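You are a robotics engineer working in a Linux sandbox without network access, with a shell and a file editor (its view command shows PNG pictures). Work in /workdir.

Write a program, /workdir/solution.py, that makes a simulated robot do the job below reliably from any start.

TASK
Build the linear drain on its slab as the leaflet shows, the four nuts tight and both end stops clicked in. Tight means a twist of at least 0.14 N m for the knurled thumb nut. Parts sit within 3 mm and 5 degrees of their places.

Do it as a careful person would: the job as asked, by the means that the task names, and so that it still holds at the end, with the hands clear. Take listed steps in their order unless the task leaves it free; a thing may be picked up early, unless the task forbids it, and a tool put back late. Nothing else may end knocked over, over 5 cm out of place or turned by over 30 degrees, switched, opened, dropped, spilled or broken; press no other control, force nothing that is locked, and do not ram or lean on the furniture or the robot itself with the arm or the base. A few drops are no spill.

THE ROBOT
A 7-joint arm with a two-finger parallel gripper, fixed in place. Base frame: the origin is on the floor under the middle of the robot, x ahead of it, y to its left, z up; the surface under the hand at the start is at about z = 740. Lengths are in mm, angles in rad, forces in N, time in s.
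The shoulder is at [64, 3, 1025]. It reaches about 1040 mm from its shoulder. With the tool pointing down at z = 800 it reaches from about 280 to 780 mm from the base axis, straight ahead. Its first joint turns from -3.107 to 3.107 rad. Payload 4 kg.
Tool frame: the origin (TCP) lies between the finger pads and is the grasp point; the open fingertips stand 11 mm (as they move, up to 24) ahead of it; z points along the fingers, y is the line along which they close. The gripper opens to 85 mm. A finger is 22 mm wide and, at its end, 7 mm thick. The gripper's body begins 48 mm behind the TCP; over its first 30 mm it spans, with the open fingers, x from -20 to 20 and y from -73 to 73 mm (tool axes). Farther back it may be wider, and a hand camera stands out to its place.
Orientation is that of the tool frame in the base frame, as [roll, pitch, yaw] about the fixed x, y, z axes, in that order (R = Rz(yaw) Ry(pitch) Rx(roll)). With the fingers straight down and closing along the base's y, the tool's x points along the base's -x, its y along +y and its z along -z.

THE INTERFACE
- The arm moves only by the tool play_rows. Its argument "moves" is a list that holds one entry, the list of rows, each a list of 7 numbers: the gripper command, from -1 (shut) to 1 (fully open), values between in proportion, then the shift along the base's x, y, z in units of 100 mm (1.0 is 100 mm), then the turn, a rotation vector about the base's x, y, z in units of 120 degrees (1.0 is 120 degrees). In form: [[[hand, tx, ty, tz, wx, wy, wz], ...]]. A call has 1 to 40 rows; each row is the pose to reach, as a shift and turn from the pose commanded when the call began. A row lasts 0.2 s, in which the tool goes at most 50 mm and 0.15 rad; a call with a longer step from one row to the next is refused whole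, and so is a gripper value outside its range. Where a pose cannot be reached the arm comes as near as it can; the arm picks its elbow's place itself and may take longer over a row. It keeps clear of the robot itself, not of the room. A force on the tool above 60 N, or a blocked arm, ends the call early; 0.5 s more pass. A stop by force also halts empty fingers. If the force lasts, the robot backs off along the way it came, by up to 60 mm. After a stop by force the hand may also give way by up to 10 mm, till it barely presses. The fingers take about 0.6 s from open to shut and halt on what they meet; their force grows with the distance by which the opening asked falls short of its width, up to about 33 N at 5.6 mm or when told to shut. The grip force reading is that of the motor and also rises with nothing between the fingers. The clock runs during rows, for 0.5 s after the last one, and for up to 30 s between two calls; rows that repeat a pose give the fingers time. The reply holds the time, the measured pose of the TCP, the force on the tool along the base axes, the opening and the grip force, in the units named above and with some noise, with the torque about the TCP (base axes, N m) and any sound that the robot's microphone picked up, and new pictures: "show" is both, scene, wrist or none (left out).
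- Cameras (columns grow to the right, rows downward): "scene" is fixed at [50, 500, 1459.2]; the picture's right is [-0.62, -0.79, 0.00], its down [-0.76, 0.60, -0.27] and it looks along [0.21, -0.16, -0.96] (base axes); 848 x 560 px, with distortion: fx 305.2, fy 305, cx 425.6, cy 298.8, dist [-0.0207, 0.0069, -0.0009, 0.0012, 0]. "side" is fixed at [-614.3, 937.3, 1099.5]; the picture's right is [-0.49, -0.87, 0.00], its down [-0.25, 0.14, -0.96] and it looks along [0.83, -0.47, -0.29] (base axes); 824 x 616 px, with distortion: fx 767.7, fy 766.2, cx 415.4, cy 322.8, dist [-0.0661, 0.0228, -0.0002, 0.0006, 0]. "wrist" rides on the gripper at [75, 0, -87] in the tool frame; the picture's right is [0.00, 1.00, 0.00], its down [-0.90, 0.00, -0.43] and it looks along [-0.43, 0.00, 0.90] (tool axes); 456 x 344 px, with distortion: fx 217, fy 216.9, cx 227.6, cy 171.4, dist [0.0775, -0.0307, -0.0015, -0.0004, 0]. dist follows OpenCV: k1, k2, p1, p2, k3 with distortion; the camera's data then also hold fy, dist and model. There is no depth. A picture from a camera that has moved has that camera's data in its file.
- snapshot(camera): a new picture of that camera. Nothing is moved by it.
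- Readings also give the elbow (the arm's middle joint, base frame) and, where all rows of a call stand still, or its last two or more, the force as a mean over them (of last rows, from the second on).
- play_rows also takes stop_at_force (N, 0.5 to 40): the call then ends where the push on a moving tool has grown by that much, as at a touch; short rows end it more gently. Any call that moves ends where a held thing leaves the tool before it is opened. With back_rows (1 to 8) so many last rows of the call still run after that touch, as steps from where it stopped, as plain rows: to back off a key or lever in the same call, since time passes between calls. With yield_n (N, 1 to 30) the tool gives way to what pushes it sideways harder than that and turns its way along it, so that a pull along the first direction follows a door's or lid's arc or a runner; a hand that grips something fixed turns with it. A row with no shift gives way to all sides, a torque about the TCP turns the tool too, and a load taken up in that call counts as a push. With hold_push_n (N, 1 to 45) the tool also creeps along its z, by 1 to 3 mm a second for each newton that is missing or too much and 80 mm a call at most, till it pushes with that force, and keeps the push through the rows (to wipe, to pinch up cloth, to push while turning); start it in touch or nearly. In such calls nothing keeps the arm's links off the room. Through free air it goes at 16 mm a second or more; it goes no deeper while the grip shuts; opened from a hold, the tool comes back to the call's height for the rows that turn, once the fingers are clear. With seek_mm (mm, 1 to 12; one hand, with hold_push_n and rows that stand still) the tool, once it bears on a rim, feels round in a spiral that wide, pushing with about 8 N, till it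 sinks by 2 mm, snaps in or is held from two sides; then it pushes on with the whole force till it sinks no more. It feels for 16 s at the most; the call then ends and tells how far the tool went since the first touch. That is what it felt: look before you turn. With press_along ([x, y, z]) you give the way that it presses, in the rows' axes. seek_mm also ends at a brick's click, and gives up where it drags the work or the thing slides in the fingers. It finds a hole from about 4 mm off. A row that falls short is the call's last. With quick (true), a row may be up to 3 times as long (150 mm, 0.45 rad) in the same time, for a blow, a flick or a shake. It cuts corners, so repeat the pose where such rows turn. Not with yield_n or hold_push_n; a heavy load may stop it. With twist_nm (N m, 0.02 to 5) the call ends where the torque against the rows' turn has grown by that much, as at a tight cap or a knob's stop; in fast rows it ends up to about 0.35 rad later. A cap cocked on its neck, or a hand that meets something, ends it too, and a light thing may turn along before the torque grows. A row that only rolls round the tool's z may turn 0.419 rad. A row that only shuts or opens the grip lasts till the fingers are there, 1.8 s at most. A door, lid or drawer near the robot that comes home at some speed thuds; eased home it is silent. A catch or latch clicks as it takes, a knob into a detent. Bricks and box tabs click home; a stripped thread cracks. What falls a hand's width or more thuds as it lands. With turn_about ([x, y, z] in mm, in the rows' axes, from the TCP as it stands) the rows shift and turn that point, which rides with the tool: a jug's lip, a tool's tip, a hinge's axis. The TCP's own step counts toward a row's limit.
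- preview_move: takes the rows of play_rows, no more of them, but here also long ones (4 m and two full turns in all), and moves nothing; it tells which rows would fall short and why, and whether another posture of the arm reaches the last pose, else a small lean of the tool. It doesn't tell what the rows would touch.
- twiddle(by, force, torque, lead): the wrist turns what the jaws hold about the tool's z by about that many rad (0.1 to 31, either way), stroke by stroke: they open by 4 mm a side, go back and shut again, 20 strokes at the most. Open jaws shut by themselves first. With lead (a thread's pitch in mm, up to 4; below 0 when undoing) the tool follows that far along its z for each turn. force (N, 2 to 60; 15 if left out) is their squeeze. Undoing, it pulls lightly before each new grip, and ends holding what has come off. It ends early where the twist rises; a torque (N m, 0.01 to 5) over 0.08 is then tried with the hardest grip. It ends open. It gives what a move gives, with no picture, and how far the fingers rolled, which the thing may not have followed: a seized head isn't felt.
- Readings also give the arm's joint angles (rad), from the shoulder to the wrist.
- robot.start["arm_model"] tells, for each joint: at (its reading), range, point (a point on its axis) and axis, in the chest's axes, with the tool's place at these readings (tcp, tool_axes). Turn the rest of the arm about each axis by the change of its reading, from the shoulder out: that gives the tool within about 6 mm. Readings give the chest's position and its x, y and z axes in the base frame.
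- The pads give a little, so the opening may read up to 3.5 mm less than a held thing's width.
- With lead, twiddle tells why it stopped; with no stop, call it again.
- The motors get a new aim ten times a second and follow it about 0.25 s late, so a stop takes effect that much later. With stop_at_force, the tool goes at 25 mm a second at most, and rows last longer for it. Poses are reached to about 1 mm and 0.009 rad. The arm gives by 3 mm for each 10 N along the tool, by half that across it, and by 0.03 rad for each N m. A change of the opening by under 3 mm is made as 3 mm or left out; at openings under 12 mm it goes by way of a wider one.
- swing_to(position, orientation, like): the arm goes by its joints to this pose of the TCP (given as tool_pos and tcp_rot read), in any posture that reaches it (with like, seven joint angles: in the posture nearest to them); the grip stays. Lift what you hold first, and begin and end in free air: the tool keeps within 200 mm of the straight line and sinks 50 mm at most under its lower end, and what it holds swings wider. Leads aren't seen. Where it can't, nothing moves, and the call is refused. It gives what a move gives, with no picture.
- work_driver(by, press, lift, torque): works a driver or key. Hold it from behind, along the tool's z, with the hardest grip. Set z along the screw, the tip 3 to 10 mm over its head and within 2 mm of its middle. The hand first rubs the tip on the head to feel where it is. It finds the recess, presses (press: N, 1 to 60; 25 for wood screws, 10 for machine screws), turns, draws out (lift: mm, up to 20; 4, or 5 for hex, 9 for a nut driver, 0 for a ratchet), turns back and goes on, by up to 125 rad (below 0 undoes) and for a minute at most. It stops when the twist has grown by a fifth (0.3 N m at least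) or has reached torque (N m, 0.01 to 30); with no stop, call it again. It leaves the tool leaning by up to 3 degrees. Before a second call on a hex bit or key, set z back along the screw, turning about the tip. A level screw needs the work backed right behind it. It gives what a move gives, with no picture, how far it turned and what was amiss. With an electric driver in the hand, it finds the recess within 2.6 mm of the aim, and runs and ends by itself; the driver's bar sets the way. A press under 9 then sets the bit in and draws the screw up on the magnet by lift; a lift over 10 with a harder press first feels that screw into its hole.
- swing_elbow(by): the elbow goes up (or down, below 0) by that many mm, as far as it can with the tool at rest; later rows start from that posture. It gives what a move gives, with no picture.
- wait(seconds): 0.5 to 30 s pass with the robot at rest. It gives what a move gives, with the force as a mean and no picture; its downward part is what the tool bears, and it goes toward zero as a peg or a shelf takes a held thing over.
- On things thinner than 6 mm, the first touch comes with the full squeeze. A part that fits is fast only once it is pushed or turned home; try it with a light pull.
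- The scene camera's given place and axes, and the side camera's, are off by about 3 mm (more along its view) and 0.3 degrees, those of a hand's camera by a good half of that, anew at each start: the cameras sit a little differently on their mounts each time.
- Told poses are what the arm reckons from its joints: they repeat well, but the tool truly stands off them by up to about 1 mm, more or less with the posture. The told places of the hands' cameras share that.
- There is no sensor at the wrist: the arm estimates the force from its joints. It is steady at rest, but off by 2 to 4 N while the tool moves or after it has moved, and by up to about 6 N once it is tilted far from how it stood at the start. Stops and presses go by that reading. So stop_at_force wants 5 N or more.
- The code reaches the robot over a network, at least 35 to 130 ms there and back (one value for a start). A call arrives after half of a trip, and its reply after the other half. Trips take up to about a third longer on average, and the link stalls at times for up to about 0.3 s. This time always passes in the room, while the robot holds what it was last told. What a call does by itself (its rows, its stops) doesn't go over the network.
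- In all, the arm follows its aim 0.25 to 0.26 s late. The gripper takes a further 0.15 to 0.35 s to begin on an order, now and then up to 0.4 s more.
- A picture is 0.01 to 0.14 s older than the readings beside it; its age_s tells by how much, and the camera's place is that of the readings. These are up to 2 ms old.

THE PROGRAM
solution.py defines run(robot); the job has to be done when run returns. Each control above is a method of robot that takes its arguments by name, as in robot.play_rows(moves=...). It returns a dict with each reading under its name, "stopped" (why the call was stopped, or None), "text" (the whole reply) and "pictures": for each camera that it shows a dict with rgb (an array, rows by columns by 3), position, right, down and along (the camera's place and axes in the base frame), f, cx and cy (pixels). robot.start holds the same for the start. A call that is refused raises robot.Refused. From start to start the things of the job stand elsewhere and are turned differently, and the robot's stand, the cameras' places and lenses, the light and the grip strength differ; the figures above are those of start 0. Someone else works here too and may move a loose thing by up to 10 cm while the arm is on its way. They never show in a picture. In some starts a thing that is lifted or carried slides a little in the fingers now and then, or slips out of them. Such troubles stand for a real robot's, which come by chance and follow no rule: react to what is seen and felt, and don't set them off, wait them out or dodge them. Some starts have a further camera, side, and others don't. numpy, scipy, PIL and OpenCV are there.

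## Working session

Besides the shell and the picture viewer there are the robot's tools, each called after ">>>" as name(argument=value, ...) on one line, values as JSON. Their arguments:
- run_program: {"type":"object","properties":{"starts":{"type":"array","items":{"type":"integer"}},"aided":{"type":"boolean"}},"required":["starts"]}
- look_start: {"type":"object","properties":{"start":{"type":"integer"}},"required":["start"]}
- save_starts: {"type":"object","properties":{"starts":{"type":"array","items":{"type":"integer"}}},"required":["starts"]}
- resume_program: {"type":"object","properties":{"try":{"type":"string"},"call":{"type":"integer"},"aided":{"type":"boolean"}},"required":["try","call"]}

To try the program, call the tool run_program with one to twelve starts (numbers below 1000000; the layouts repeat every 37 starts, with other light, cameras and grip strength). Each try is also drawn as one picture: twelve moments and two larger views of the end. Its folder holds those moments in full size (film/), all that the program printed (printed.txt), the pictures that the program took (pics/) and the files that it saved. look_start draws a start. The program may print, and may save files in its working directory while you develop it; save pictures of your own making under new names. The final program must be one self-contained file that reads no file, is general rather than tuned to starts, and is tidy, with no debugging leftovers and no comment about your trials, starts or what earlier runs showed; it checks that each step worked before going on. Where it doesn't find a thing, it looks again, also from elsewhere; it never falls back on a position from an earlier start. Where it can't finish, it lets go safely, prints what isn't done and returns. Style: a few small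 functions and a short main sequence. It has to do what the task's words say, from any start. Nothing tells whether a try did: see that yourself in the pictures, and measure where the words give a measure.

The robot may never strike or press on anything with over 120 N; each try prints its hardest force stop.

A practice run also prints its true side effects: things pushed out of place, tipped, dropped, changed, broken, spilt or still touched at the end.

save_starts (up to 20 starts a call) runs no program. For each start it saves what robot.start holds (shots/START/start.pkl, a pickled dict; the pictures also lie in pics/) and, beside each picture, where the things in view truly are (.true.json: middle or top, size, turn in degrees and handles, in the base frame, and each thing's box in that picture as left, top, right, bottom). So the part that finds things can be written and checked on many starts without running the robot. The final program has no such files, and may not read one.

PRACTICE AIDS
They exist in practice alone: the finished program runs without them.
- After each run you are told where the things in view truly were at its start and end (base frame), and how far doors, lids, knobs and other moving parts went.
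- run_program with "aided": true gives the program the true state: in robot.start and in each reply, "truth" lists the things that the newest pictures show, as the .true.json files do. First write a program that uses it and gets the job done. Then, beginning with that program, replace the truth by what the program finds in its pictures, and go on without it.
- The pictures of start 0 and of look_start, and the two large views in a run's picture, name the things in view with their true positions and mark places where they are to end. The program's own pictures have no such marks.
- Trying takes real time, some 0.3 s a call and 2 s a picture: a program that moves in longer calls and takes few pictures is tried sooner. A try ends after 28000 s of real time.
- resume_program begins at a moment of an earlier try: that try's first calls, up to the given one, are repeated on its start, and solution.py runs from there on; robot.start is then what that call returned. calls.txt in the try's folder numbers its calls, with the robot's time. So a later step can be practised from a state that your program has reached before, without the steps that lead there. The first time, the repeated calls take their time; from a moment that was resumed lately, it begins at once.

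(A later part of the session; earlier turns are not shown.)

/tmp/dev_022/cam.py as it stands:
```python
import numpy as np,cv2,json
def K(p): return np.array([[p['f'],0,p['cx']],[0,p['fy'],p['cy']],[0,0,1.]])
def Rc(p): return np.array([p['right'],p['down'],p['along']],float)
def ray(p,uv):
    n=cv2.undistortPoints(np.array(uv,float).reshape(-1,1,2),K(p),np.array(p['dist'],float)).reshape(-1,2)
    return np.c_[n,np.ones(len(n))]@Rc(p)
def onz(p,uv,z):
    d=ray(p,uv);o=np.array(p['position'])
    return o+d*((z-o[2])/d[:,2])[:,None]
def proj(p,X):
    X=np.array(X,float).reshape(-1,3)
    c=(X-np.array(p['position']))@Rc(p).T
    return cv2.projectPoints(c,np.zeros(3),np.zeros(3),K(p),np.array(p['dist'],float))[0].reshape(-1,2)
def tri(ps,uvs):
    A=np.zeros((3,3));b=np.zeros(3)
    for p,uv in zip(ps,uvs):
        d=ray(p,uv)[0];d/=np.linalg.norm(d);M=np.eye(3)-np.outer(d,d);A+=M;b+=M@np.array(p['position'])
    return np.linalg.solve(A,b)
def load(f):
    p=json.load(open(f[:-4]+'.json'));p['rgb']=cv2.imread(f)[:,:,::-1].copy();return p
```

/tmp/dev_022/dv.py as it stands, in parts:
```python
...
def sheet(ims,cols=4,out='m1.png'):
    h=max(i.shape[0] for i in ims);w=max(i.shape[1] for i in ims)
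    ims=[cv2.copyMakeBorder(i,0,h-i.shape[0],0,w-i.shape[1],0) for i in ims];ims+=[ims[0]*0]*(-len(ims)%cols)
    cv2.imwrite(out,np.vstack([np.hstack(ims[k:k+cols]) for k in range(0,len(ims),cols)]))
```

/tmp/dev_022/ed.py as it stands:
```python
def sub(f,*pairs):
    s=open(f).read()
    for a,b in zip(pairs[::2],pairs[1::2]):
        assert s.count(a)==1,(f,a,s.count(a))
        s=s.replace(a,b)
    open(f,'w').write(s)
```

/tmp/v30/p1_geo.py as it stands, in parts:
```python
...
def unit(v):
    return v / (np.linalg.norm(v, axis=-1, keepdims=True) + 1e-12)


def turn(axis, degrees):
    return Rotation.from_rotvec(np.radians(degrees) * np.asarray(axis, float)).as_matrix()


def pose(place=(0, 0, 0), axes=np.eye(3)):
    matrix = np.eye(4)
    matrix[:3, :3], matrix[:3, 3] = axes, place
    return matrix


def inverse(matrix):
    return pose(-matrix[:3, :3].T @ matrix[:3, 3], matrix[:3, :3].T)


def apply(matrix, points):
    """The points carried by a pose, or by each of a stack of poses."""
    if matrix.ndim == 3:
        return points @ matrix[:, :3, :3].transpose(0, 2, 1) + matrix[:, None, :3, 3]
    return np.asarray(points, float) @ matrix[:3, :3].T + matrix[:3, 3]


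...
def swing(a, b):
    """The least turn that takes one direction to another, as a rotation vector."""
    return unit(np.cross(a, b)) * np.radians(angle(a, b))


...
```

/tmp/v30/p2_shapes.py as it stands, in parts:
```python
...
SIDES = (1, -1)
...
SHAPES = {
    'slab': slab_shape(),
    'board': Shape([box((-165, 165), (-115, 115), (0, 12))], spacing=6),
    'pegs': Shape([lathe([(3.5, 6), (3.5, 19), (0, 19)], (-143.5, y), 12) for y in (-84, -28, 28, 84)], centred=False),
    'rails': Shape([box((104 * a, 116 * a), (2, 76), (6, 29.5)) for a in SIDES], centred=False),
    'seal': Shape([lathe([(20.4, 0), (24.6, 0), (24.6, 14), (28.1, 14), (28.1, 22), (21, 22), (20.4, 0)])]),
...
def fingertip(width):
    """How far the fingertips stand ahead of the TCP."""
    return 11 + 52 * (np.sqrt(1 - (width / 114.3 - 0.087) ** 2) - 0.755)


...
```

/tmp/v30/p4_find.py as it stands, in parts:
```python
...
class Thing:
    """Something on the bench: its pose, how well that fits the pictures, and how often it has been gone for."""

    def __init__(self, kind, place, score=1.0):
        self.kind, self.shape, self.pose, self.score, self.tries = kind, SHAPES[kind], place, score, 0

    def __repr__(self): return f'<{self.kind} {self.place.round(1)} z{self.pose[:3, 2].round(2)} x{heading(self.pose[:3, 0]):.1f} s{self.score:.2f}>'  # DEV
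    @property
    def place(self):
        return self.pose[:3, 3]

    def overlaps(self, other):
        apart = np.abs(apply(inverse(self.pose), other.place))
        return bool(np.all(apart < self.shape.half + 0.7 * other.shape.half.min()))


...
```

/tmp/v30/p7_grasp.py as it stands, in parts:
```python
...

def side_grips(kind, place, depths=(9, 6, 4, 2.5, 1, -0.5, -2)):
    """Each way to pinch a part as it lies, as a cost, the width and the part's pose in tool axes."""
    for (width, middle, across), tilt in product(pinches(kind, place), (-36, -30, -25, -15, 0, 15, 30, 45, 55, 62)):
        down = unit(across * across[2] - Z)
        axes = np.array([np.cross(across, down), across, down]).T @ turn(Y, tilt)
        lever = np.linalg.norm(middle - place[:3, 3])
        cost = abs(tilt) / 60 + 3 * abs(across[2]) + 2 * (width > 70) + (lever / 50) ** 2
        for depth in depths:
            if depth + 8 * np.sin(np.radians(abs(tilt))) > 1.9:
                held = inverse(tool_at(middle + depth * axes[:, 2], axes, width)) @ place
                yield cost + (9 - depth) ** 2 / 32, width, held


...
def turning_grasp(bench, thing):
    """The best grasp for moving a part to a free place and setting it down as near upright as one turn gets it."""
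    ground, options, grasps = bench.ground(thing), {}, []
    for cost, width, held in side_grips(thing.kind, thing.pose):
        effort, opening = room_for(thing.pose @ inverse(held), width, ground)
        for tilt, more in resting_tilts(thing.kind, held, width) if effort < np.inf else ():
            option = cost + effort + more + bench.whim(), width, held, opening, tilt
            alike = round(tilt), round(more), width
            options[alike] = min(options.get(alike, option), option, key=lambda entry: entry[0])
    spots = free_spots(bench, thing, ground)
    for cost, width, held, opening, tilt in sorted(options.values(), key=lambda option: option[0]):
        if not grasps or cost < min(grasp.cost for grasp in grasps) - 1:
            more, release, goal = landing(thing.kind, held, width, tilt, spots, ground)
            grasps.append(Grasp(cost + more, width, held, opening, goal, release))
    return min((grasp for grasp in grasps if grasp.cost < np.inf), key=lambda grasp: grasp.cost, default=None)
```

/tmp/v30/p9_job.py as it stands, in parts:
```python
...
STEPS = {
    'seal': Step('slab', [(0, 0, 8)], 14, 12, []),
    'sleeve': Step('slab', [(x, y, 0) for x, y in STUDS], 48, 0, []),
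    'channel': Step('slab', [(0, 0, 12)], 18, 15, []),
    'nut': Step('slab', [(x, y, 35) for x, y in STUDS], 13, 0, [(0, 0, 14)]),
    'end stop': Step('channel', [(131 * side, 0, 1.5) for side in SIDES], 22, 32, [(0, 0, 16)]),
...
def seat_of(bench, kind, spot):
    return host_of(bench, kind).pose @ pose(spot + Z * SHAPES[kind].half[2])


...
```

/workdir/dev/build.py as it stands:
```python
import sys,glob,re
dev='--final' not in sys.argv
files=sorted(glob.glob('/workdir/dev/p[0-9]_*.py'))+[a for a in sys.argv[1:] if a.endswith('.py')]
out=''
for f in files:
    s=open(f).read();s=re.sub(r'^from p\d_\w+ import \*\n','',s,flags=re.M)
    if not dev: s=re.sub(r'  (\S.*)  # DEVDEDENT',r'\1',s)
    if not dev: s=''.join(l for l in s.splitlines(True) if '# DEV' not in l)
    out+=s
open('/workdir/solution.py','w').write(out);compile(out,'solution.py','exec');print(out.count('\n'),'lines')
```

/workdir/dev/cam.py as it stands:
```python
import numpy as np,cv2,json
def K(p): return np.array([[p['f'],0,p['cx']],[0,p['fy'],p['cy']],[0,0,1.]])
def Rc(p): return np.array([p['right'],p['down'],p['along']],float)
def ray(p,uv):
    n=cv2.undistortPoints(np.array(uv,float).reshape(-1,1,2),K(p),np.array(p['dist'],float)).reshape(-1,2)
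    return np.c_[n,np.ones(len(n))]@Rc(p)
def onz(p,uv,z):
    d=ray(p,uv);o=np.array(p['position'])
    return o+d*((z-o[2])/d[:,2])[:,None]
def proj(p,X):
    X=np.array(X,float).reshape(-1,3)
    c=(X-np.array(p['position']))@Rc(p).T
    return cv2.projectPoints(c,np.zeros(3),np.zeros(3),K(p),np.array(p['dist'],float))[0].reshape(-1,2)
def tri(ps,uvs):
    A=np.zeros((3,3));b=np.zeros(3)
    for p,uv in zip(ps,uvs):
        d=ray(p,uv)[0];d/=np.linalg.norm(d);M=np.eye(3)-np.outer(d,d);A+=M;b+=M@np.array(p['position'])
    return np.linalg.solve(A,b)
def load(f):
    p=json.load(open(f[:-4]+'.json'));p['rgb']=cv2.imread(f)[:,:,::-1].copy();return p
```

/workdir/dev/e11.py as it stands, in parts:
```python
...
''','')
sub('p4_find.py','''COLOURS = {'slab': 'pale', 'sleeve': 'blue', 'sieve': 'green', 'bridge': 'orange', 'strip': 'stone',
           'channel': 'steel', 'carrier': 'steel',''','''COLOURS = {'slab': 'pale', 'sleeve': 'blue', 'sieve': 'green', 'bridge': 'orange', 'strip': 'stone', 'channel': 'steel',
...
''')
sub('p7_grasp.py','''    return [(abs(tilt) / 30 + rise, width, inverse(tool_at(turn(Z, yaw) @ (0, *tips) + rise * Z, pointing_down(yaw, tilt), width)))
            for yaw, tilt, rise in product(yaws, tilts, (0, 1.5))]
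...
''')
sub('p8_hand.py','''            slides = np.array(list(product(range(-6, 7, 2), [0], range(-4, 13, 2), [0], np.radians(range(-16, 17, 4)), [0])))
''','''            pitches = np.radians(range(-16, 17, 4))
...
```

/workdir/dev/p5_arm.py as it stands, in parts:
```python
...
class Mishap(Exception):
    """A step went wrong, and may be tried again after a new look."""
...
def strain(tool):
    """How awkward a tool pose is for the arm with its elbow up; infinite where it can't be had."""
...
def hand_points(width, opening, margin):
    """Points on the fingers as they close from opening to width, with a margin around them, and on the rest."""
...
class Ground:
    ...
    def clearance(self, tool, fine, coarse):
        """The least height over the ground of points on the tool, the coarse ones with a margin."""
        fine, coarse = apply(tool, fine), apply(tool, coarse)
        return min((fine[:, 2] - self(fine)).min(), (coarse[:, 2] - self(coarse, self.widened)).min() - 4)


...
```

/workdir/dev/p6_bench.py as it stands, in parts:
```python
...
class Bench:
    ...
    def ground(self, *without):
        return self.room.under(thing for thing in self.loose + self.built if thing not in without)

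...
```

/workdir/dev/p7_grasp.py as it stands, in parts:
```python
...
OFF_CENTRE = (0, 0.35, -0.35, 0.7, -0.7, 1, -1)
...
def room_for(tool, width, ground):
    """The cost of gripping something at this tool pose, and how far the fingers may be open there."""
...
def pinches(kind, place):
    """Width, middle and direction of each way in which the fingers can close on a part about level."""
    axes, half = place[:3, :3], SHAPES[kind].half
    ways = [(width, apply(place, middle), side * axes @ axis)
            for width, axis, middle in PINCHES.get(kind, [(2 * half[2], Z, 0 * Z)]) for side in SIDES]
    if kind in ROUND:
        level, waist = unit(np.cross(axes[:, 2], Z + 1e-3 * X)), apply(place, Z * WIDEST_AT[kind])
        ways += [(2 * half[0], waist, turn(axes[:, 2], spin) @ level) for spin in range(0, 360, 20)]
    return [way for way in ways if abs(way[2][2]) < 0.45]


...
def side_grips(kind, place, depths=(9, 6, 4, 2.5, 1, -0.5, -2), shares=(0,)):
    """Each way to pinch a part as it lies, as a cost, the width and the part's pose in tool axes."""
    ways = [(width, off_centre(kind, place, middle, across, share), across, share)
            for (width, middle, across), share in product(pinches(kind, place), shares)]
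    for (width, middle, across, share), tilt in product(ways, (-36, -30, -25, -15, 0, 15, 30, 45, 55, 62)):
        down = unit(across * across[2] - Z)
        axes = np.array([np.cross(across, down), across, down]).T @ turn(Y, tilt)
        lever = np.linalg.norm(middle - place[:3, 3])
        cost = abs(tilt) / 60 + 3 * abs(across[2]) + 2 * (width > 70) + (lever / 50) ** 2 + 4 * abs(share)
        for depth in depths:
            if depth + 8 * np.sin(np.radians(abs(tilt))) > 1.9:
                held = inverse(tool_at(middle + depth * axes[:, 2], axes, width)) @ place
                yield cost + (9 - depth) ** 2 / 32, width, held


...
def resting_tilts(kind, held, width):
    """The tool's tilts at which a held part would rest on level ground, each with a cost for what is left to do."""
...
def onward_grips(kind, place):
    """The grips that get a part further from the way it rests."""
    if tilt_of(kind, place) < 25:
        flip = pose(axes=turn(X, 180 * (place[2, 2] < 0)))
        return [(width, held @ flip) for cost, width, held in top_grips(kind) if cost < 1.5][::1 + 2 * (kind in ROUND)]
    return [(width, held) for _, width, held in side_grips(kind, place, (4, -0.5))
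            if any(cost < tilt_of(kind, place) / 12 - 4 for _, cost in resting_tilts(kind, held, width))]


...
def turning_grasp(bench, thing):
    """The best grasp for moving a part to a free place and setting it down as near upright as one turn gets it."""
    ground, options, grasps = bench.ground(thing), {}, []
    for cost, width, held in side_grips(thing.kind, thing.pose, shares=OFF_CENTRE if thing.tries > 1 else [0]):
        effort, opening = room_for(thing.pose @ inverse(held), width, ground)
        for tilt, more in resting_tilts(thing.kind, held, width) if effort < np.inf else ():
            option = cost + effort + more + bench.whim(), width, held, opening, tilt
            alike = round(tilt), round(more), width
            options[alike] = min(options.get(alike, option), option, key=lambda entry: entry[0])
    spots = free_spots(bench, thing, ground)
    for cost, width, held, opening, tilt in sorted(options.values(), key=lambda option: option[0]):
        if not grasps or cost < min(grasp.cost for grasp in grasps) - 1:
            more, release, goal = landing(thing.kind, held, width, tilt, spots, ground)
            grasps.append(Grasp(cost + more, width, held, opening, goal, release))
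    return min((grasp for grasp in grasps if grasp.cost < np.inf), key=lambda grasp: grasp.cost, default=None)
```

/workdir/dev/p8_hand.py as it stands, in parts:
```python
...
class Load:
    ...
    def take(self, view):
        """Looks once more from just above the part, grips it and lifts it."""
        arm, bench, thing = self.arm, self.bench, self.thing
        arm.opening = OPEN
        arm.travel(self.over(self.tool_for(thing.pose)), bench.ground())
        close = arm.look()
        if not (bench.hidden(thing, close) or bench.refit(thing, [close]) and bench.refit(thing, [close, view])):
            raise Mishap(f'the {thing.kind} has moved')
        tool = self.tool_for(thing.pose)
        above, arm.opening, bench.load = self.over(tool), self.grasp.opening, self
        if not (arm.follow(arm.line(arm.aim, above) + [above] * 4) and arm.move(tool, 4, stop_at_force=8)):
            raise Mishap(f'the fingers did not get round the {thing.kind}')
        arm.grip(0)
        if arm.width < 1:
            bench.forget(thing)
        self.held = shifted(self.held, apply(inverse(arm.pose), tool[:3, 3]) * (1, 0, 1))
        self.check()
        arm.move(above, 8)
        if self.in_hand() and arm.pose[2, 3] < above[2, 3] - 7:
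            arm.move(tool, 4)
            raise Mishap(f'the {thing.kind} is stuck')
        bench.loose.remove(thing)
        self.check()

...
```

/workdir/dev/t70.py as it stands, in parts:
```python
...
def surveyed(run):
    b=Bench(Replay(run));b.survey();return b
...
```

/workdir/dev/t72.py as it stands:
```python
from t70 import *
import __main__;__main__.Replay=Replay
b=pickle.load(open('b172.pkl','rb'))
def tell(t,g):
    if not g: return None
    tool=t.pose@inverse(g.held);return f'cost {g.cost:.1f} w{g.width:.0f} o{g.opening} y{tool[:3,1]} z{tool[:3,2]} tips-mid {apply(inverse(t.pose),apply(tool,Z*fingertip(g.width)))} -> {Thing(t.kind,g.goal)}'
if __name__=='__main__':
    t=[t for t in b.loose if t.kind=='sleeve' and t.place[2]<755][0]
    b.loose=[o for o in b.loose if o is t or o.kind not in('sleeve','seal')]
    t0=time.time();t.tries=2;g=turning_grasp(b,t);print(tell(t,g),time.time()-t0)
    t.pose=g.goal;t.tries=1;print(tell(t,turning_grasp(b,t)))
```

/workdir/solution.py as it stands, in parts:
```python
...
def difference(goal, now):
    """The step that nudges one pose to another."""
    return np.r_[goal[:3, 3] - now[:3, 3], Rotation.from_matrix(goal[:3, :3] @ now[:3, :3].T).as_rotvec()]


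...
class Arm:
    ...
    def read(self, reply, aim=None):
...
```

```bash
cd /workdir/dev; python3 - <<'E'
import cv2
from dv import sheet
sheet([cv2.resize(cv2.imread(f'/workdir/runs/035_start169/pics/{n}_wrist.png')[:260,50:410],None,fx=1.3,fy=1.3,interpolation=cv2.INTER_CUBIC) for n in ('300','303','311','313','323','334','344','352','354')],3)
E
for d in ../runs/*_start{21,58,95,132}; do echo == $d; grep -a "MISHAP\|turning <nut" $d/log.txt 2>/dev/null | cut -c1-220; done
cat > t74.py <<'E'
from t72 import *
print([apply(inverse(b.slab.pose),x.pose[:3,3]).round(1) for x in b.boards],b.slab.shape.half)
b.loose=[]
for kind,p,ax in (('sleeve',(183,2,-11),(-.18,.98,0)),('sleeve',(186,25,-11),(.21,.98,0)),('nut',(-190,-29,-8),(.5,-.86,0))):
    z=b.slab.pose[:3,:3]@unit(np.array(ax));t=Thing(kind,pose(apply(b.slab.pose,np.array(p,float)),Rotation.from_rotvec(swing(Z,z)).as_matrix()));g=b.ground(t);rows=[]
    for cost,width,held in side_grips(kind,t.pose,shares=OFF_CENTRE):
        tool=t.pose@inverse(held);st=strain(tool)
        if st<np.inf: rows.append((g.clearance(tool,*hand_points(round(width),round(width+5),0.5)),cost,float(width),st,(inverse(b.slab.pose)@tool)[:3,1].round(2),(inverse(b.slab.pose)@tool)[:3,2].round(2),apply(inverse(b.slab.pose),apply(tool,Z*fingertip(width))).round(1),[(round(a),round(float(c),1)) for a,c in resting_tilts(kind,held,width)]))
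    print(kind,p)
    for r in sorted(rows,key=lambda r:-r[0])[:6]: print(*[f'{x:.1f}' if isinstance(x,float) else x for x in r])
E
python3 t74.py
```

```text
== ../runs/*_start21
== ../runs/018_start58
turning <nut [609.3 76.4 752.] z[-0.24 -0.97 0.] x166.1 s0.71> 4.00 22.80 37 tool [-0.97 0.24 0. 0.14 0.57 -0.81] <nut [142.9 704.3 766.7] z[-0. -0. 1.] x145.5 s1.00> [-0.7 0.4 -0.59]
turning <nut [426. 295.5 754.7] z[0. -0. -1.] x178.0 s0.76> 14.53 22.80 28 tool [-0.87 -0.5 -0. -0.29 0.51 -0.81] <nut [142.9 735.4 764.] z[-0.87 0.5 -0.] x60.0 s1.00> [-0.7 0.4 -0.59]
turning <nut [142.3 735.1 764.] z[-0.87 0.49 0.] x60.4 s0.90> 8.85 22.80 37 tool [0.49 0.87 -0. -0.23 0.13 -0.97] <nut [142.9 735.4 764.7] z[0.48 0.82 0.31] x-19.1 s1.00> [0.27 0.47 -0.84]
MISHAP the nut is not where it was
turning <nut [146.8 740.3 764.] z[0.51 0.86 0.] x59.6 s0.79> 7.96 22.80 37 tool [0.86 -0.51 -0. 0.13 0.22 -0.97] <nut [142.9 735.4 764.7] z[0.48 0.82 0.31] x59.8 s1.00> [0.27 0.47 -0.84]
MISHAP the nut is not where it was
turning <nut [147. 740.1 764.] z[0.5 0.87 0.] x60.2 s0.79> 8.23 22.80 37 tool [0.87 -0.5 -0. 0.13 0.23 -0.97] <nut [142.9 735.4 764.7] z[0.48 0.82 0.31] x59.8 s1.00> [0.27 0.47 -0.84]
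MISHAP the nut is not where it was
turning <nut [147.1 740. 764.] z[0.5 0.87 0.] x60.1 s0.79> 8.38 22.80 37 tool [0.87 -0.5 -0. 0.13 0.22 -0.97] <nut [142.9 735.4 764.7] z[0.48 0.82 0.31] x59.8 s1.00> [0.27 0.47 -0.84]
MISHAP the nut is not where it was
turning <nut [147. 739.3 764.] z[0.51 0.86 0.] x59.1 s0.77> 9.06 22.80 37 tool [0.86 -0.51 -0. 0.13 0.22 -0.97] <nut [142.9 735.4 764.7] z[0.48 0.82 0.31] x59.8 s1.00> [0.27 0.47 -0.84]
MISHAP the nut is not where it was
turning <nut [147.3 740.2 764.] z[0.51 0.86 -0.] x-30.7 s0.79> 8.85 22.80 37 tool [0.86 -0.51 -0. 0.13 0.22 -0.97] <nut [142.9 735.4 764.7] z[0.48 0.82 0.31] x52.2 s1.00> [0.27 0.47 -0.84]
MISHAP the nut is not where it was
turning <nut [147.1 739.9 764.] z[0.51 0.86 0.] x59.1 s0.79> 8.59 22.80 37 tool [0.86 -0.51 -0. 0.13 0.22 -0.97] <nut [142.9 735.4 764.7] z[0.48 0.82 0.31] x59.8 s1.00> [0.27 0.47 -0.84]
MISHAP the nut is not where it was
turning <nut [147. 740.4 764.] z[0.5 0.87 0.] x60.0 s0.79> 8.78 22.80 37 tool [0.87 -0.5 -0. 0.13 0.22 -0.97] <nut [142.9 735.4 764.7] z[0.48 0.82 0.31] x59.8 s1.00> [0.27 0.47 -0.84]
MISHAP the nut is not where it was
== ../runs/021_start95
MISHAP there is no way to grip the seal
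MISHAP the nut has moved
turning <nut [608.5 77.4 750.9] z[-0.26 -0.97 -0.] x75.0 s0.72> 3.42 22.80 37 tool [-0.97 0.26 0. 0.11 0.41 -0.91] <nut [610.1 53.2 753.5] z[-0. 0. 1.] x90.1 s1.00> [-0. 0.91 -0.42]
turning <nut [425. 297. 753.5] z[0. -0. -1.] x176.9 s0.58> 14.64 22.80 28 tool [-0.87 -0.5 -0. -0.29 0.51 -0.81] <nut [508.6 185.1 762.9] z[-0.5 0.87 0.] x30.0 s1.00> [-0.4 0.7 -0.59]
turning <nut [511. 185.4 762.9] z[-0.51 0.86 -0.] x30.5 s0.88> 3.42 22.80 37 tool [0.86 0.51 -0. 0.21 -0.36 -0.91] <nut [610.1 53.2 753.5] z[-0. 0. 1.] x33.1 s1.00> [-0. 0.91 -0.42]
== ../runs/024_start132
turning <nut [608.6 77.7 751.7] z[-0.25 -0.97 -0.] x-14.6 s0.59> 3.38 22.80 37 tool [-0.97 0.25 0. 0.11 0.41 -0.91] <nut [616. 60.3 754.3] z[-0. -0. 1.] x91.5 s1.00> [-0. 0.91 -0.42]
turning <nut [425.1 297.2 754.3] z[0. 0. -1.] x-178.2 s0.60> 15.17 22.80 28 tool [-0.87 -0.5 -0. -0.25 0.43 -0.87] <nut [507.4 184.9 763.6] z[-0.5 0.87 0.] x30.0 s1.00> [-0.43 0.75 -0.5]
MISHAP the nut is not in the fingers
turning <nut [465.4 184.1 763.5] z[-0.35 0.94 -0.] x20.7 s0.81> 4.89 22.80 37 tool [0.94 0.35 -0. 0.21 -0.55 -0.81] <nut [616. 60.3 754.3] z[0. -0. 1.] x-91.1 s1.00> [-0. -0.81 -0.59]
MISHAP the carrier is not in the fingers
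[array([318.8, -18.6, -14. ]), array([-319.9,   -9.5,  -14. ])] [170.  95.  48.]
sleeve (183, 2, -11)
-0.9 7.3 32.0 0.2 [-0.18  0.98  0.  ] [ 0.41  0.08 -0.91] [194.4   4.1 -10.6] [(0, 7.5), (20, 7.8)]
-1.2 8.3 32.0 0.2 [-0.18  0.98  0.  ] [ 0.49  0.09 -0.87] [193.6   4.   -9.3] [(0, 7.5), (20, 7.8)]
-1.2 8.3 32.0 0.6 [ 0.18 -0.98 -0.  ] [ 0.49  0.09 -0.87] [193.6   4.   -9.3] [(0, 7.5), (20, 7.8)]
-1.6 4.4 32.0 0.1 [ 0.18 -0.98 -0.  ] [-0.58 -0.11 -0.81] [184.2   2.2  -9.4] [(0, 7.5), (20, 7.8)]
-1.8 6.6 32.0 0.2 [-0.18  0.98  0.  ] [ 0.49  0.09 -0.87] [195.1   4.2 -11.9] [(0, 7.5), (20, 7.8)]
-1.8 6.6 32.0 0.6 [ 0.18 -0.98 -0.  ] [ 0.49  0.09 -0.87] [195.1   4.2 -11.9] [(0, 7.5), (20, 7.8)]
sleeve (186, 25, -11)
-0.4 8.3 32.0 0.7 [-0.21 -0.98 -0.  ] [ 0.49 -0.1  -0.87] [196.6  22.7  -9.3] [(0, 7.5), (20, 7.8)]
-1.1 5.8 32.0 0.2 [-0.21 -0.98 -0.  ] [-0.58  0.12 -0.81] [183.1  25.6  -9.4] [(0, 7.5), (20, 7.8)]
-1.7 7.4 32.0 0.7 [-0.21 -0.98 -0.  ] [ 0.49 -0.1  -0.87] [197.3  22.6 -10.6] [(0, 7.5), (20, 7.8)]
-1.9 3.2 32.0 0.2 [-0.21 -0.98 -0.  ] [-0.42  0.09 -0.91] [186.2  25.  -10.5] [(0, 7.5), (20, 7.8)]
-2.1 6.1 32.0 0.1 [0.21 0.98 0.  ] [ 0.41 -0.09 -0.91] [193.9  23.3 -10.6] [(0, 7.5), (20, 7.8)]
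-2.4 6.2 32.0 0.7 [-0.21 -0.98 -0.  ] [ 0.49 -0.1  -0.87] [193.8  23.3 -10.6] [(0, 7.5), (20, 7.8)]
nut (-190, -29, -8)
-2.5 4.3 28.0 0.6 [ 0.5  -0.86  0.  ] [ 0.43  0.25 -0.87] [-190.9  -29.5   -6.3] [(0, 7.5), (20, 7.8)]
-2.5 5.7 28.0 0.6 [ 0.5  -0.86  0.  ] [ 0.43  0.25 -0.87] [-193.9  -31.3   -6.3] [(0, 7.5), (20, 7.8)]
-2.5 7.1 28.0 0.6 [ 0.5  -0.86  0.  ] [ 0.43  0.25 -0.87] [-197.   -33.    -6.3] [(0, 7.5), (20, 7.8)]
-2.5 8.3 28.0 0.6 [ 0.5  -0.86  0.  ] [ 0.43  0.25 -0.87] [-199.6  -34.6   -6.3] [(0, 7.5), (20, 7.8)]
-2.5 4.3 28.0 0.1 [-0.5   0.86 -0.  ] [ 0.43  0.25 -0.87] [-190.9  -29.5   -6.3] [(0, 7.5), (20, 7.8)]
-2.5 5.7 28.0 0.1 [-0.5   0.86 -0.  ] [ 0.43  0.25 -0.87] [-193.9  -31.3   -6.3] [(0, 7.5), (20, 7.8)]
```

View /workdir/dev/m1.png

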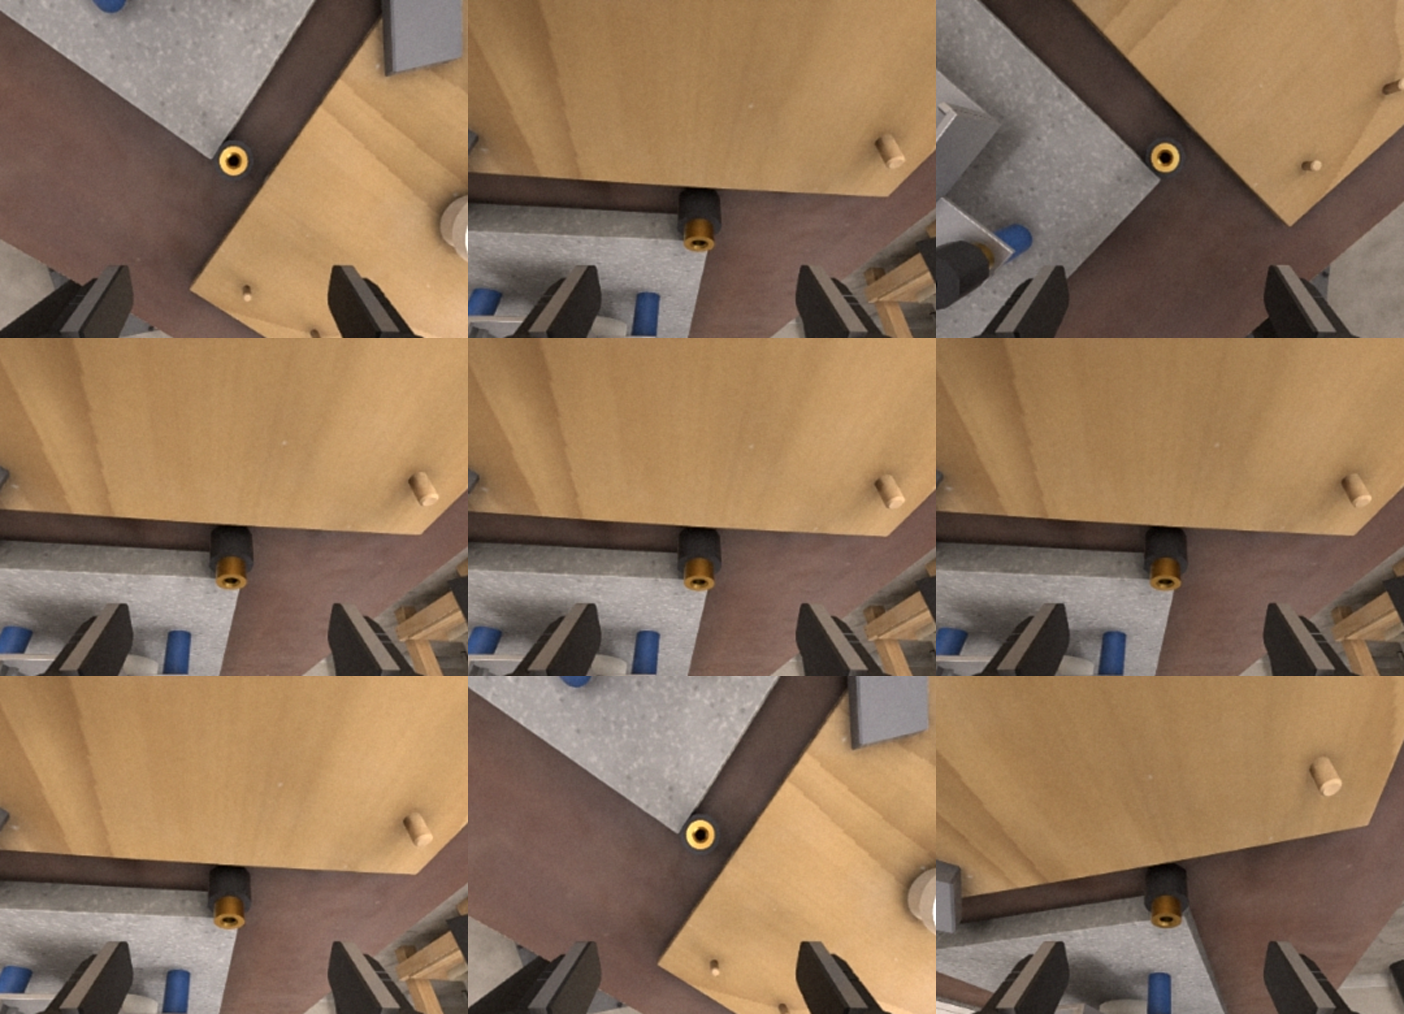

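```bash
cd /workdir/dev; cp /tmp/p7_035.py p7_grasp.py; cp p4_find.py /tmp/p4_035.py; python3 - <<'E'
from ed import sub
sub('p7_grasp.py',
'''    """Width, middle and direction of each way in which the fingers can close on a part about level."""''',
'''    """Cost, width, middle and direction of each way in which the fingers can close on a part about level."""''',
'''    return [way for way in ways if abs(way[2][2]) < 0.45]
''',
'''    return [(0, *way) for way in ways if abs(way[2][2]) < 0.45]


def makeshift_pinches(kind, place):
    """The same for a part that is hard to get at: also off its middle, and end to end askew on a sleeve or a nut."""
    for _, span, middle, square in pinches(kind, place):
        points, sideways = apply(place, SHAPES[kind].points) - middle, unit(np.cross(square, Z))
        faces = [points[side * points @ square > (side * points @ square).max() - 0.6] @ sideways for side in SIDES]
        leeway = 3 + min(25, *(min(face.max(), -face.min()) for face in faces))
        skews = (0, 12, -12, 24, -24) if kind in ('sleeve', 'nut') and span > 25 else [0]
        for share, skew in product((0, 0.35, -0.35, 0.7, -0.7, 1, -1), skews):
            across = turn(Z, skew) @ square
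            width = np.ptp(points @ across) if skew else span
            yield 4 * abs(share) + abs(skew) / 4, width, middle + share * leeway * sideways, across
''',
'''def side_grips(kind, place, depths=(9, 6, 4, 2.5, 1, -0.5, -2)):
    """Each way to pinch a part as it lies, as a cost, the width and the part's pose in tool axes."""
    for (width, middle, across), tilt in product(pinches(kind, place), (-36, -30, -25, -15, 0, 15, 30, 45, 55, 62)):
''',
'''def side_grips(kind, place, ways=pinches, depths=(9, 6, 4, 2.5, 1, -0.5, -2)):
    """Each way to pinch a part as it lies, as a cost, the width and the part's pose in tool axes."""
    for (cost, width, middle, across), tilt in product(ways(kind, place), (-36, -30, -25, -15, 0, 15, 30, 45, 55, 62)):
''',
'''        cost = abs(tilt) / 60 + 3 * abs(across[2])''','''        cost += abs(tilt) / 60 + 3 * abs(across[2])''',
'side_grips(kind, place, (4, -0.5))','side_grips(kind, place, depths=(4, -0.5))',
'''    for cost, width, held in side_grips(thing.kind, thing.pose):
        effort, opening = room_for(thing.pose @ inverse(held), width, ground)
''',
'''    for cost, width, held in side_grips(thing.kind, thing.pose, makeshift_pinches if thing.tries > 1 else pinches):
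        tool = thing.pose @ inverse(held)
        effort, opening = room_for(tool, width, ground)
        effort += 2 * sum(np.abs(tool - snag)[:3].max(0) @ (8, 8, 8, 0.3) < 3 for snag in thing.snags)
''')
sub('p4_find.py','''its pose, how well that fits the pictures, and how often it has been gone for."""''','''its pose, how well that fits the pictures, how often it has been gone for,
    and the tool poses at which the fingers caught on something on their way round it."""''',
'''SHAPES[kind], place, score, 0
''','''SHAPES[kind], place, score, 0
        self.snags = []
''')
sub('p8_hand.py','''            raise Mishap(f'the fingers did not get round''','''            thing.snags.append(tool)
            raise Mishap(f'the fingers did not get round''')
sub('t72.py',"def tell(","for o in b.loose: o.snags=[]\ndef tell(")
E
python3 t72.py
cat > t75.py <<'E'
from t70 import *
from t72 import tell
import os
if not os.path.exists('b169.pkl'): pickle.dump(surveyed('035_start169'),open('b169.pkl','wb'))
b=pickle.load(open('b169.pkl','rb'))
t=min((o for o in b.loose if o.kind=='nut'),key=lambda o:np.linalg.norm(o.place[:2]-(425,297)));print(t)
b.loose=[o for o in b.loose if o is t or o.kind not in('sleeve','seal','channel')]
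for k,st in STEPS.items():
    if k in('seal','sleeve','channel'):
        for spot in st.spots: b.built.append(Thing(k,seat_of(b,k,spot)))
for b.mishaps in range(6):
    t.tries+=1;t0=time.time();g=turning_grasp(b,t);print(tell(t,g),round(time.time()-t0));t.snags.append(t.pose@inverse(g.held))
E
(timeout 400 python3 t73.py 1 sleeve,nut 50 > o1.txt &  timeout 400 python3 t75.py > o2.txt; wait); cat o1.txt o2.txt
```

```text
cost 10.6 w18 o25 y[-0.32 -0.95  0.  ] z[-0. -0. -1.] tips-mid [ 6.   -0.05  6.65] -> <sleeve [624.2  51.9 748.2] z[ 0.71  0.71 -0.  ] x148.2 s1.00> 4.0359461307525635
cost 4.3 w18 o28 y[ 0.71 -0.71 -0.  ] z[-0.3  -0.3  -0.91] tips-mid [ 3.63 -0.02 -1.69] -> <sleeve [624.2  51.9 755.3] z[-0.  0.  1.] x75.4 s1.00>
sleeve [34 16  0] 85
  stuck nut slab [189.  40.  -8.] [-0.61  0.75  0.26] 599
nut [35 14  1] 156
<nut [425.1 298.6 754.2] z[ 0. -0. -1.] x-178.5 s0.76>
cost 15.8 w23 o28 y[-0.87 -0.5  -0.  ] z[-0.25  0.43 -0.87] tips-mid [0.6  1.1  7.17] -> <nut [591.4  21.7 751.6] z[-0.26  0.97  0.  ] x14.9 s1.00> 1
cost 16.8 w23 o28 y[-0.64 -0.77 -0.  ] z[-0.38  0.32 -0.87] tips-mid [0.11 0.1  8.46] -> <nut [591.4  21.7 751.5] z[-0.26  0.97  0.  ] x14.9 s1.00> 5
cost 16.4 w23 o33 y[-0.87 -0.5  -0.  ] z[ 0.  0. -1.] tips-mid [ 0.  0. 11.] -> <nut [506.6 278.7 766.3] z[ 0.  0. -1.] x-73.7 s1.00> 5
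cost 17.3 w23 o33 y[0.87 0.5  0.  ] z[ 0.  0. -1.] tips-mid [0. 0. 9.] -> <nut [459.9 263.3 766.3] z[ 0.  0. -1.] x106.3 s1.00> 5
cost 18.9 w23 o33 y[0.87 0.5  0.  ] z[-0.13  0.22 -0.97] tips-mid [ 0.74  1.36 10.8 ] -> <nut [459.9 263.3 766.3] z[ 0.  0. -1.] x136.3 s1.00> 5
cost 18.5 w23 o33 y[0.87 0.5  0.  ] z[ 0.  0. -1.] tips-mid [ 0.  0. 11.] -> <nut [304.6 341.5 754.2] z[ 0.  0. -1.] x106.3 s1.00> 5
```

```bash
cd /workdir/dev; python3 - <<'E'
from ed import sub
sub('p7_grasp.py','''sum(np.abs(tool - snag)[:3].max(0) @ (8, 8, 8, 0.3) < 3 for snag in thing.snags)''',
'''sum(np.linalg.norm(difference(tool, snag) * np.repeat([1, 35], 3)) < 6 for snag in thing.snags)''',
'''    """The best grasp for moving a part to a free place and setting it down as near upright as one turn gets it."""
''','''    """The best grasp for moving a part to a free place and setting it down as near upright as one turn gets it.
    Grips like those that have snagged before count as worse."""
''')
E
(timeout 200 python3 t75.py > o2.txt & timeout 200 python3 t22.py 026_start13[2-6] > o1.txt 2>&1; wait); cat o1.txt o2.txt | cut -c1-260
python3 build.py --final; cd ..; diff /tmp/final_031.py solution.py; awk 'length>120' solution.py | wc -l; python3 -m pyflakes solution.py 2>&1 | head; cp solution.py /tmp/final_036.py
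```

```text
133 10s sleeve:90>0(4.8@[484 -132]) nut:90>90(7.9@[407 -88]) nut:90>0(3.1@[407 -88]) trap:121>72(7.5@[242 -11]) trap:72>0(2.3@[242 -11]) bridge:90>90(10.4@[363 -55]) bridge:90>0(4.5@[363 -55])
135 9s sleeve:90>90(11.6@[495 -121]) sleeve:90>0(4.3@[495 -121]) nut:90>0(3.5@[363 -110]) nut:108>90(9.6@[396 -110]) nut:90>0(3.2@[396 -110])
136 6s strip:b2.1
<nut [425.1 298.6 754.2] z[ 0. -0. -1.] x-178.5 s0.76>
cost 15.8 w23 o28 y[-0.87 -0.5  -0.  ] z[-0.25  0.43 -0.87] tips-mid [0.6  1.1  7.17] -> <nut [591.4  21.7 751.6] z[-0.26  0.97  0.  ] x14.9 s1.00> 1
cost 16.8 w23 o28 y[-0.64 -0.77 -0.  ] z[-0.38  0.32 -0.87] tips-mid [0.11 0.1  8.46] -> <nut [591.4  21.7 751.5] z[-0.26  0.97  0.  ] x14.9 s1.00> 5
cost 16.4 w23 o33 y[-0.87 -0.5  -0.  ] z[ 0.  0. -1.] tips-mid [ 0.  0. 11.] -> <nut [506.6 278.7 766.3] z[ 0.  0. -1.] x-73.7 s1.00> 6
cost 17.3 w23 o33 y[0.87 0.5  0.  ] z[ 0.  0. -1.] tips-mid [0. 0. 9.] -> <nut [459.9 263.3 766.3] z[ 0.  0. -1.] x106.3 s1.00> 7
cost 17.1 w23 o28 y[-0.87 -0.5  -0.  ] z[-0.29  0.51 -0.81] tips-mid [-0.56 -1.03  3.38] -> <nut [180.5 466.3 751.6] z[ 0.97 -0.26  0.  ] x-105.2 s1.00> 7
cost 18.5 w23 o33 y[0.87 0.5  0.  ] z[-0.13  0.22 -0.97] tips-mid [ 0.74  1.36 10.8 ] -> <nut [304.6 341.5 754.2] z[ 0.  0. -1.] x46.3 s1.00> 8
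1686 lines
410c410,411
<     """Something on the bench: its pose, how well that fits the pictures, and how often it has been gone for."""
---
>     """Something on the bench: its pose, how well that fits the pictures, how often it has been gone for,
>     and the tool poses at which the fingers caught on something on their way round it."""
413a415
>         self.snags = []
1136c1138
<     """Width, middle and direction of each way in which the fingers can close on a part about level."""
---
>     """Cost, width, middle and direction of each way in which the fingers can close on a part about level."""
1143c1145
<     return [way for way in ways if abs(way[2][2]) < 0.45]
---
>     return [(0, *way) for way in ways if abs(way[2][2]) < 0.45]
1146c1148,1161
< def side_grips(kind, place, depths=(9, 6, 4, 2.5, 1, -0.5, -2)):
---
> def makeshift_pinches(kind, place):
>     """The same for a part that is hard to get at: also off its middle, and end to end askew on a sleeve or a nut."""
>     for _, span, middle, square in pinches(kind, place):
>         points, sideways = apply(place, SHAPES[kind].points) - middle, unit(np.cross(square, Z))
>         faces = [points[side * points @ square > (side * points @ square).max() - 0.6] @ sideways for side in SIDES]
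>         leeway = 3 + min(25, *(min(face.max(), -face.min()) for face in faces))
>         skews = (0, 12, -12, 24, -24) if kind in ('sleeve', 'nut') and span > 25 else [0]
>         for share, skew in product((0, 0.35, -0.35, 0.7, -0.7, 1, -1), skews):
>             across = turn(Z, skew) @ square
>             width = np.ptp(points @ across) if skew else span
>             yield 4 * abs(share) + abs(skew) / 4, width, middle + share * leeway * sideways, across
> 
> 
> def side_grips(kind, place, ways=pinches, depths=(9, 6, 4, 2.5, 1, -0.5, -2)):
1148c1163
<     for (width, middle, across), tilt in product(pinches(kind, place), (-36, -30, -25, -15, 0, 15, 30, 45, 55, 62)):
---
>     for (cost, width, middle, across), tilt in product(ways(kind, place), (-36, -30, -25, -15, 0, 15, 30, 45, 55, 62)):
1152c1167
<         cost = abs(tilt) / 60 + 3 * abs(across[2]) + 2 * (width > 70) + (lever / 50) ** 2
---
>         cost += abs(tilt) / 60 + 3 * abs(across[2]) + 2 * (width > 70) + (lever / 50) ** 2
1187c1202
<     return [(width, held) for _, width, held in side_grips(kind, place, (4, -0.5))
---
>     return [(width, held) for _, width, held in side_grips(kind, place, depths=(4, -0.5))
1235c1250,1251
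<     """The best grasp for moving a part to a free place and setting it down as near upright as one turn gets it."""
---
>     """The best grasp for moving a part to a free place and setting it down as near upright as one turn gets it.
>     Grips like those that have snagged before count as worse."""
1237,1238c1253,1256
<     for cost, width, held in side_grips(thing.kind, thing.pose):
<         effort, opening = room_for(thing.pose @ inverse(held), width, ground)
---
>     for cost, width, held in side_grips(thing.kind, thing.pose, makeshift_pinches if thing.tries > 1 else pinches):
>         tool = thing.pose @ inverse(held)
>         effort, opening = room_for(tool, width, ground)
>         effort += 2 * sum(np.linalg.norm(difference(tool, snag) * np.repeat([1, 35], 3)) < 6 for snag in thing.snags)
1286a1305
>             thing.snags.append(tool)
0
python3.13: No module named pyflakes
```

```bash
cd /workdir; python3 - <<'E'
import numpy as np,time
S={};exec(open('solution.py').read(),S)
for k in S['KIT']:
    n=0;t0=time.time()
    for R in S['rest_turns'](k)[::7]:
        for c,w,m,a in S['makeshift_pinches'](k,S['pose']((500,200,760),R)):
            assert np.isfinite([c,w,*m,*a]).all() and 5<w<85 and abs(np.linalg.norm(a)-1)<1e-6,(k,w);n+=1
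    print(k,n,end='; ')
E
```

```text
channel 42; carrier 462; sleeve 896; sieve 1120; bridge 336; strip 112; trap 1120; seal 1120; end stop 238; nut 1568; 
```

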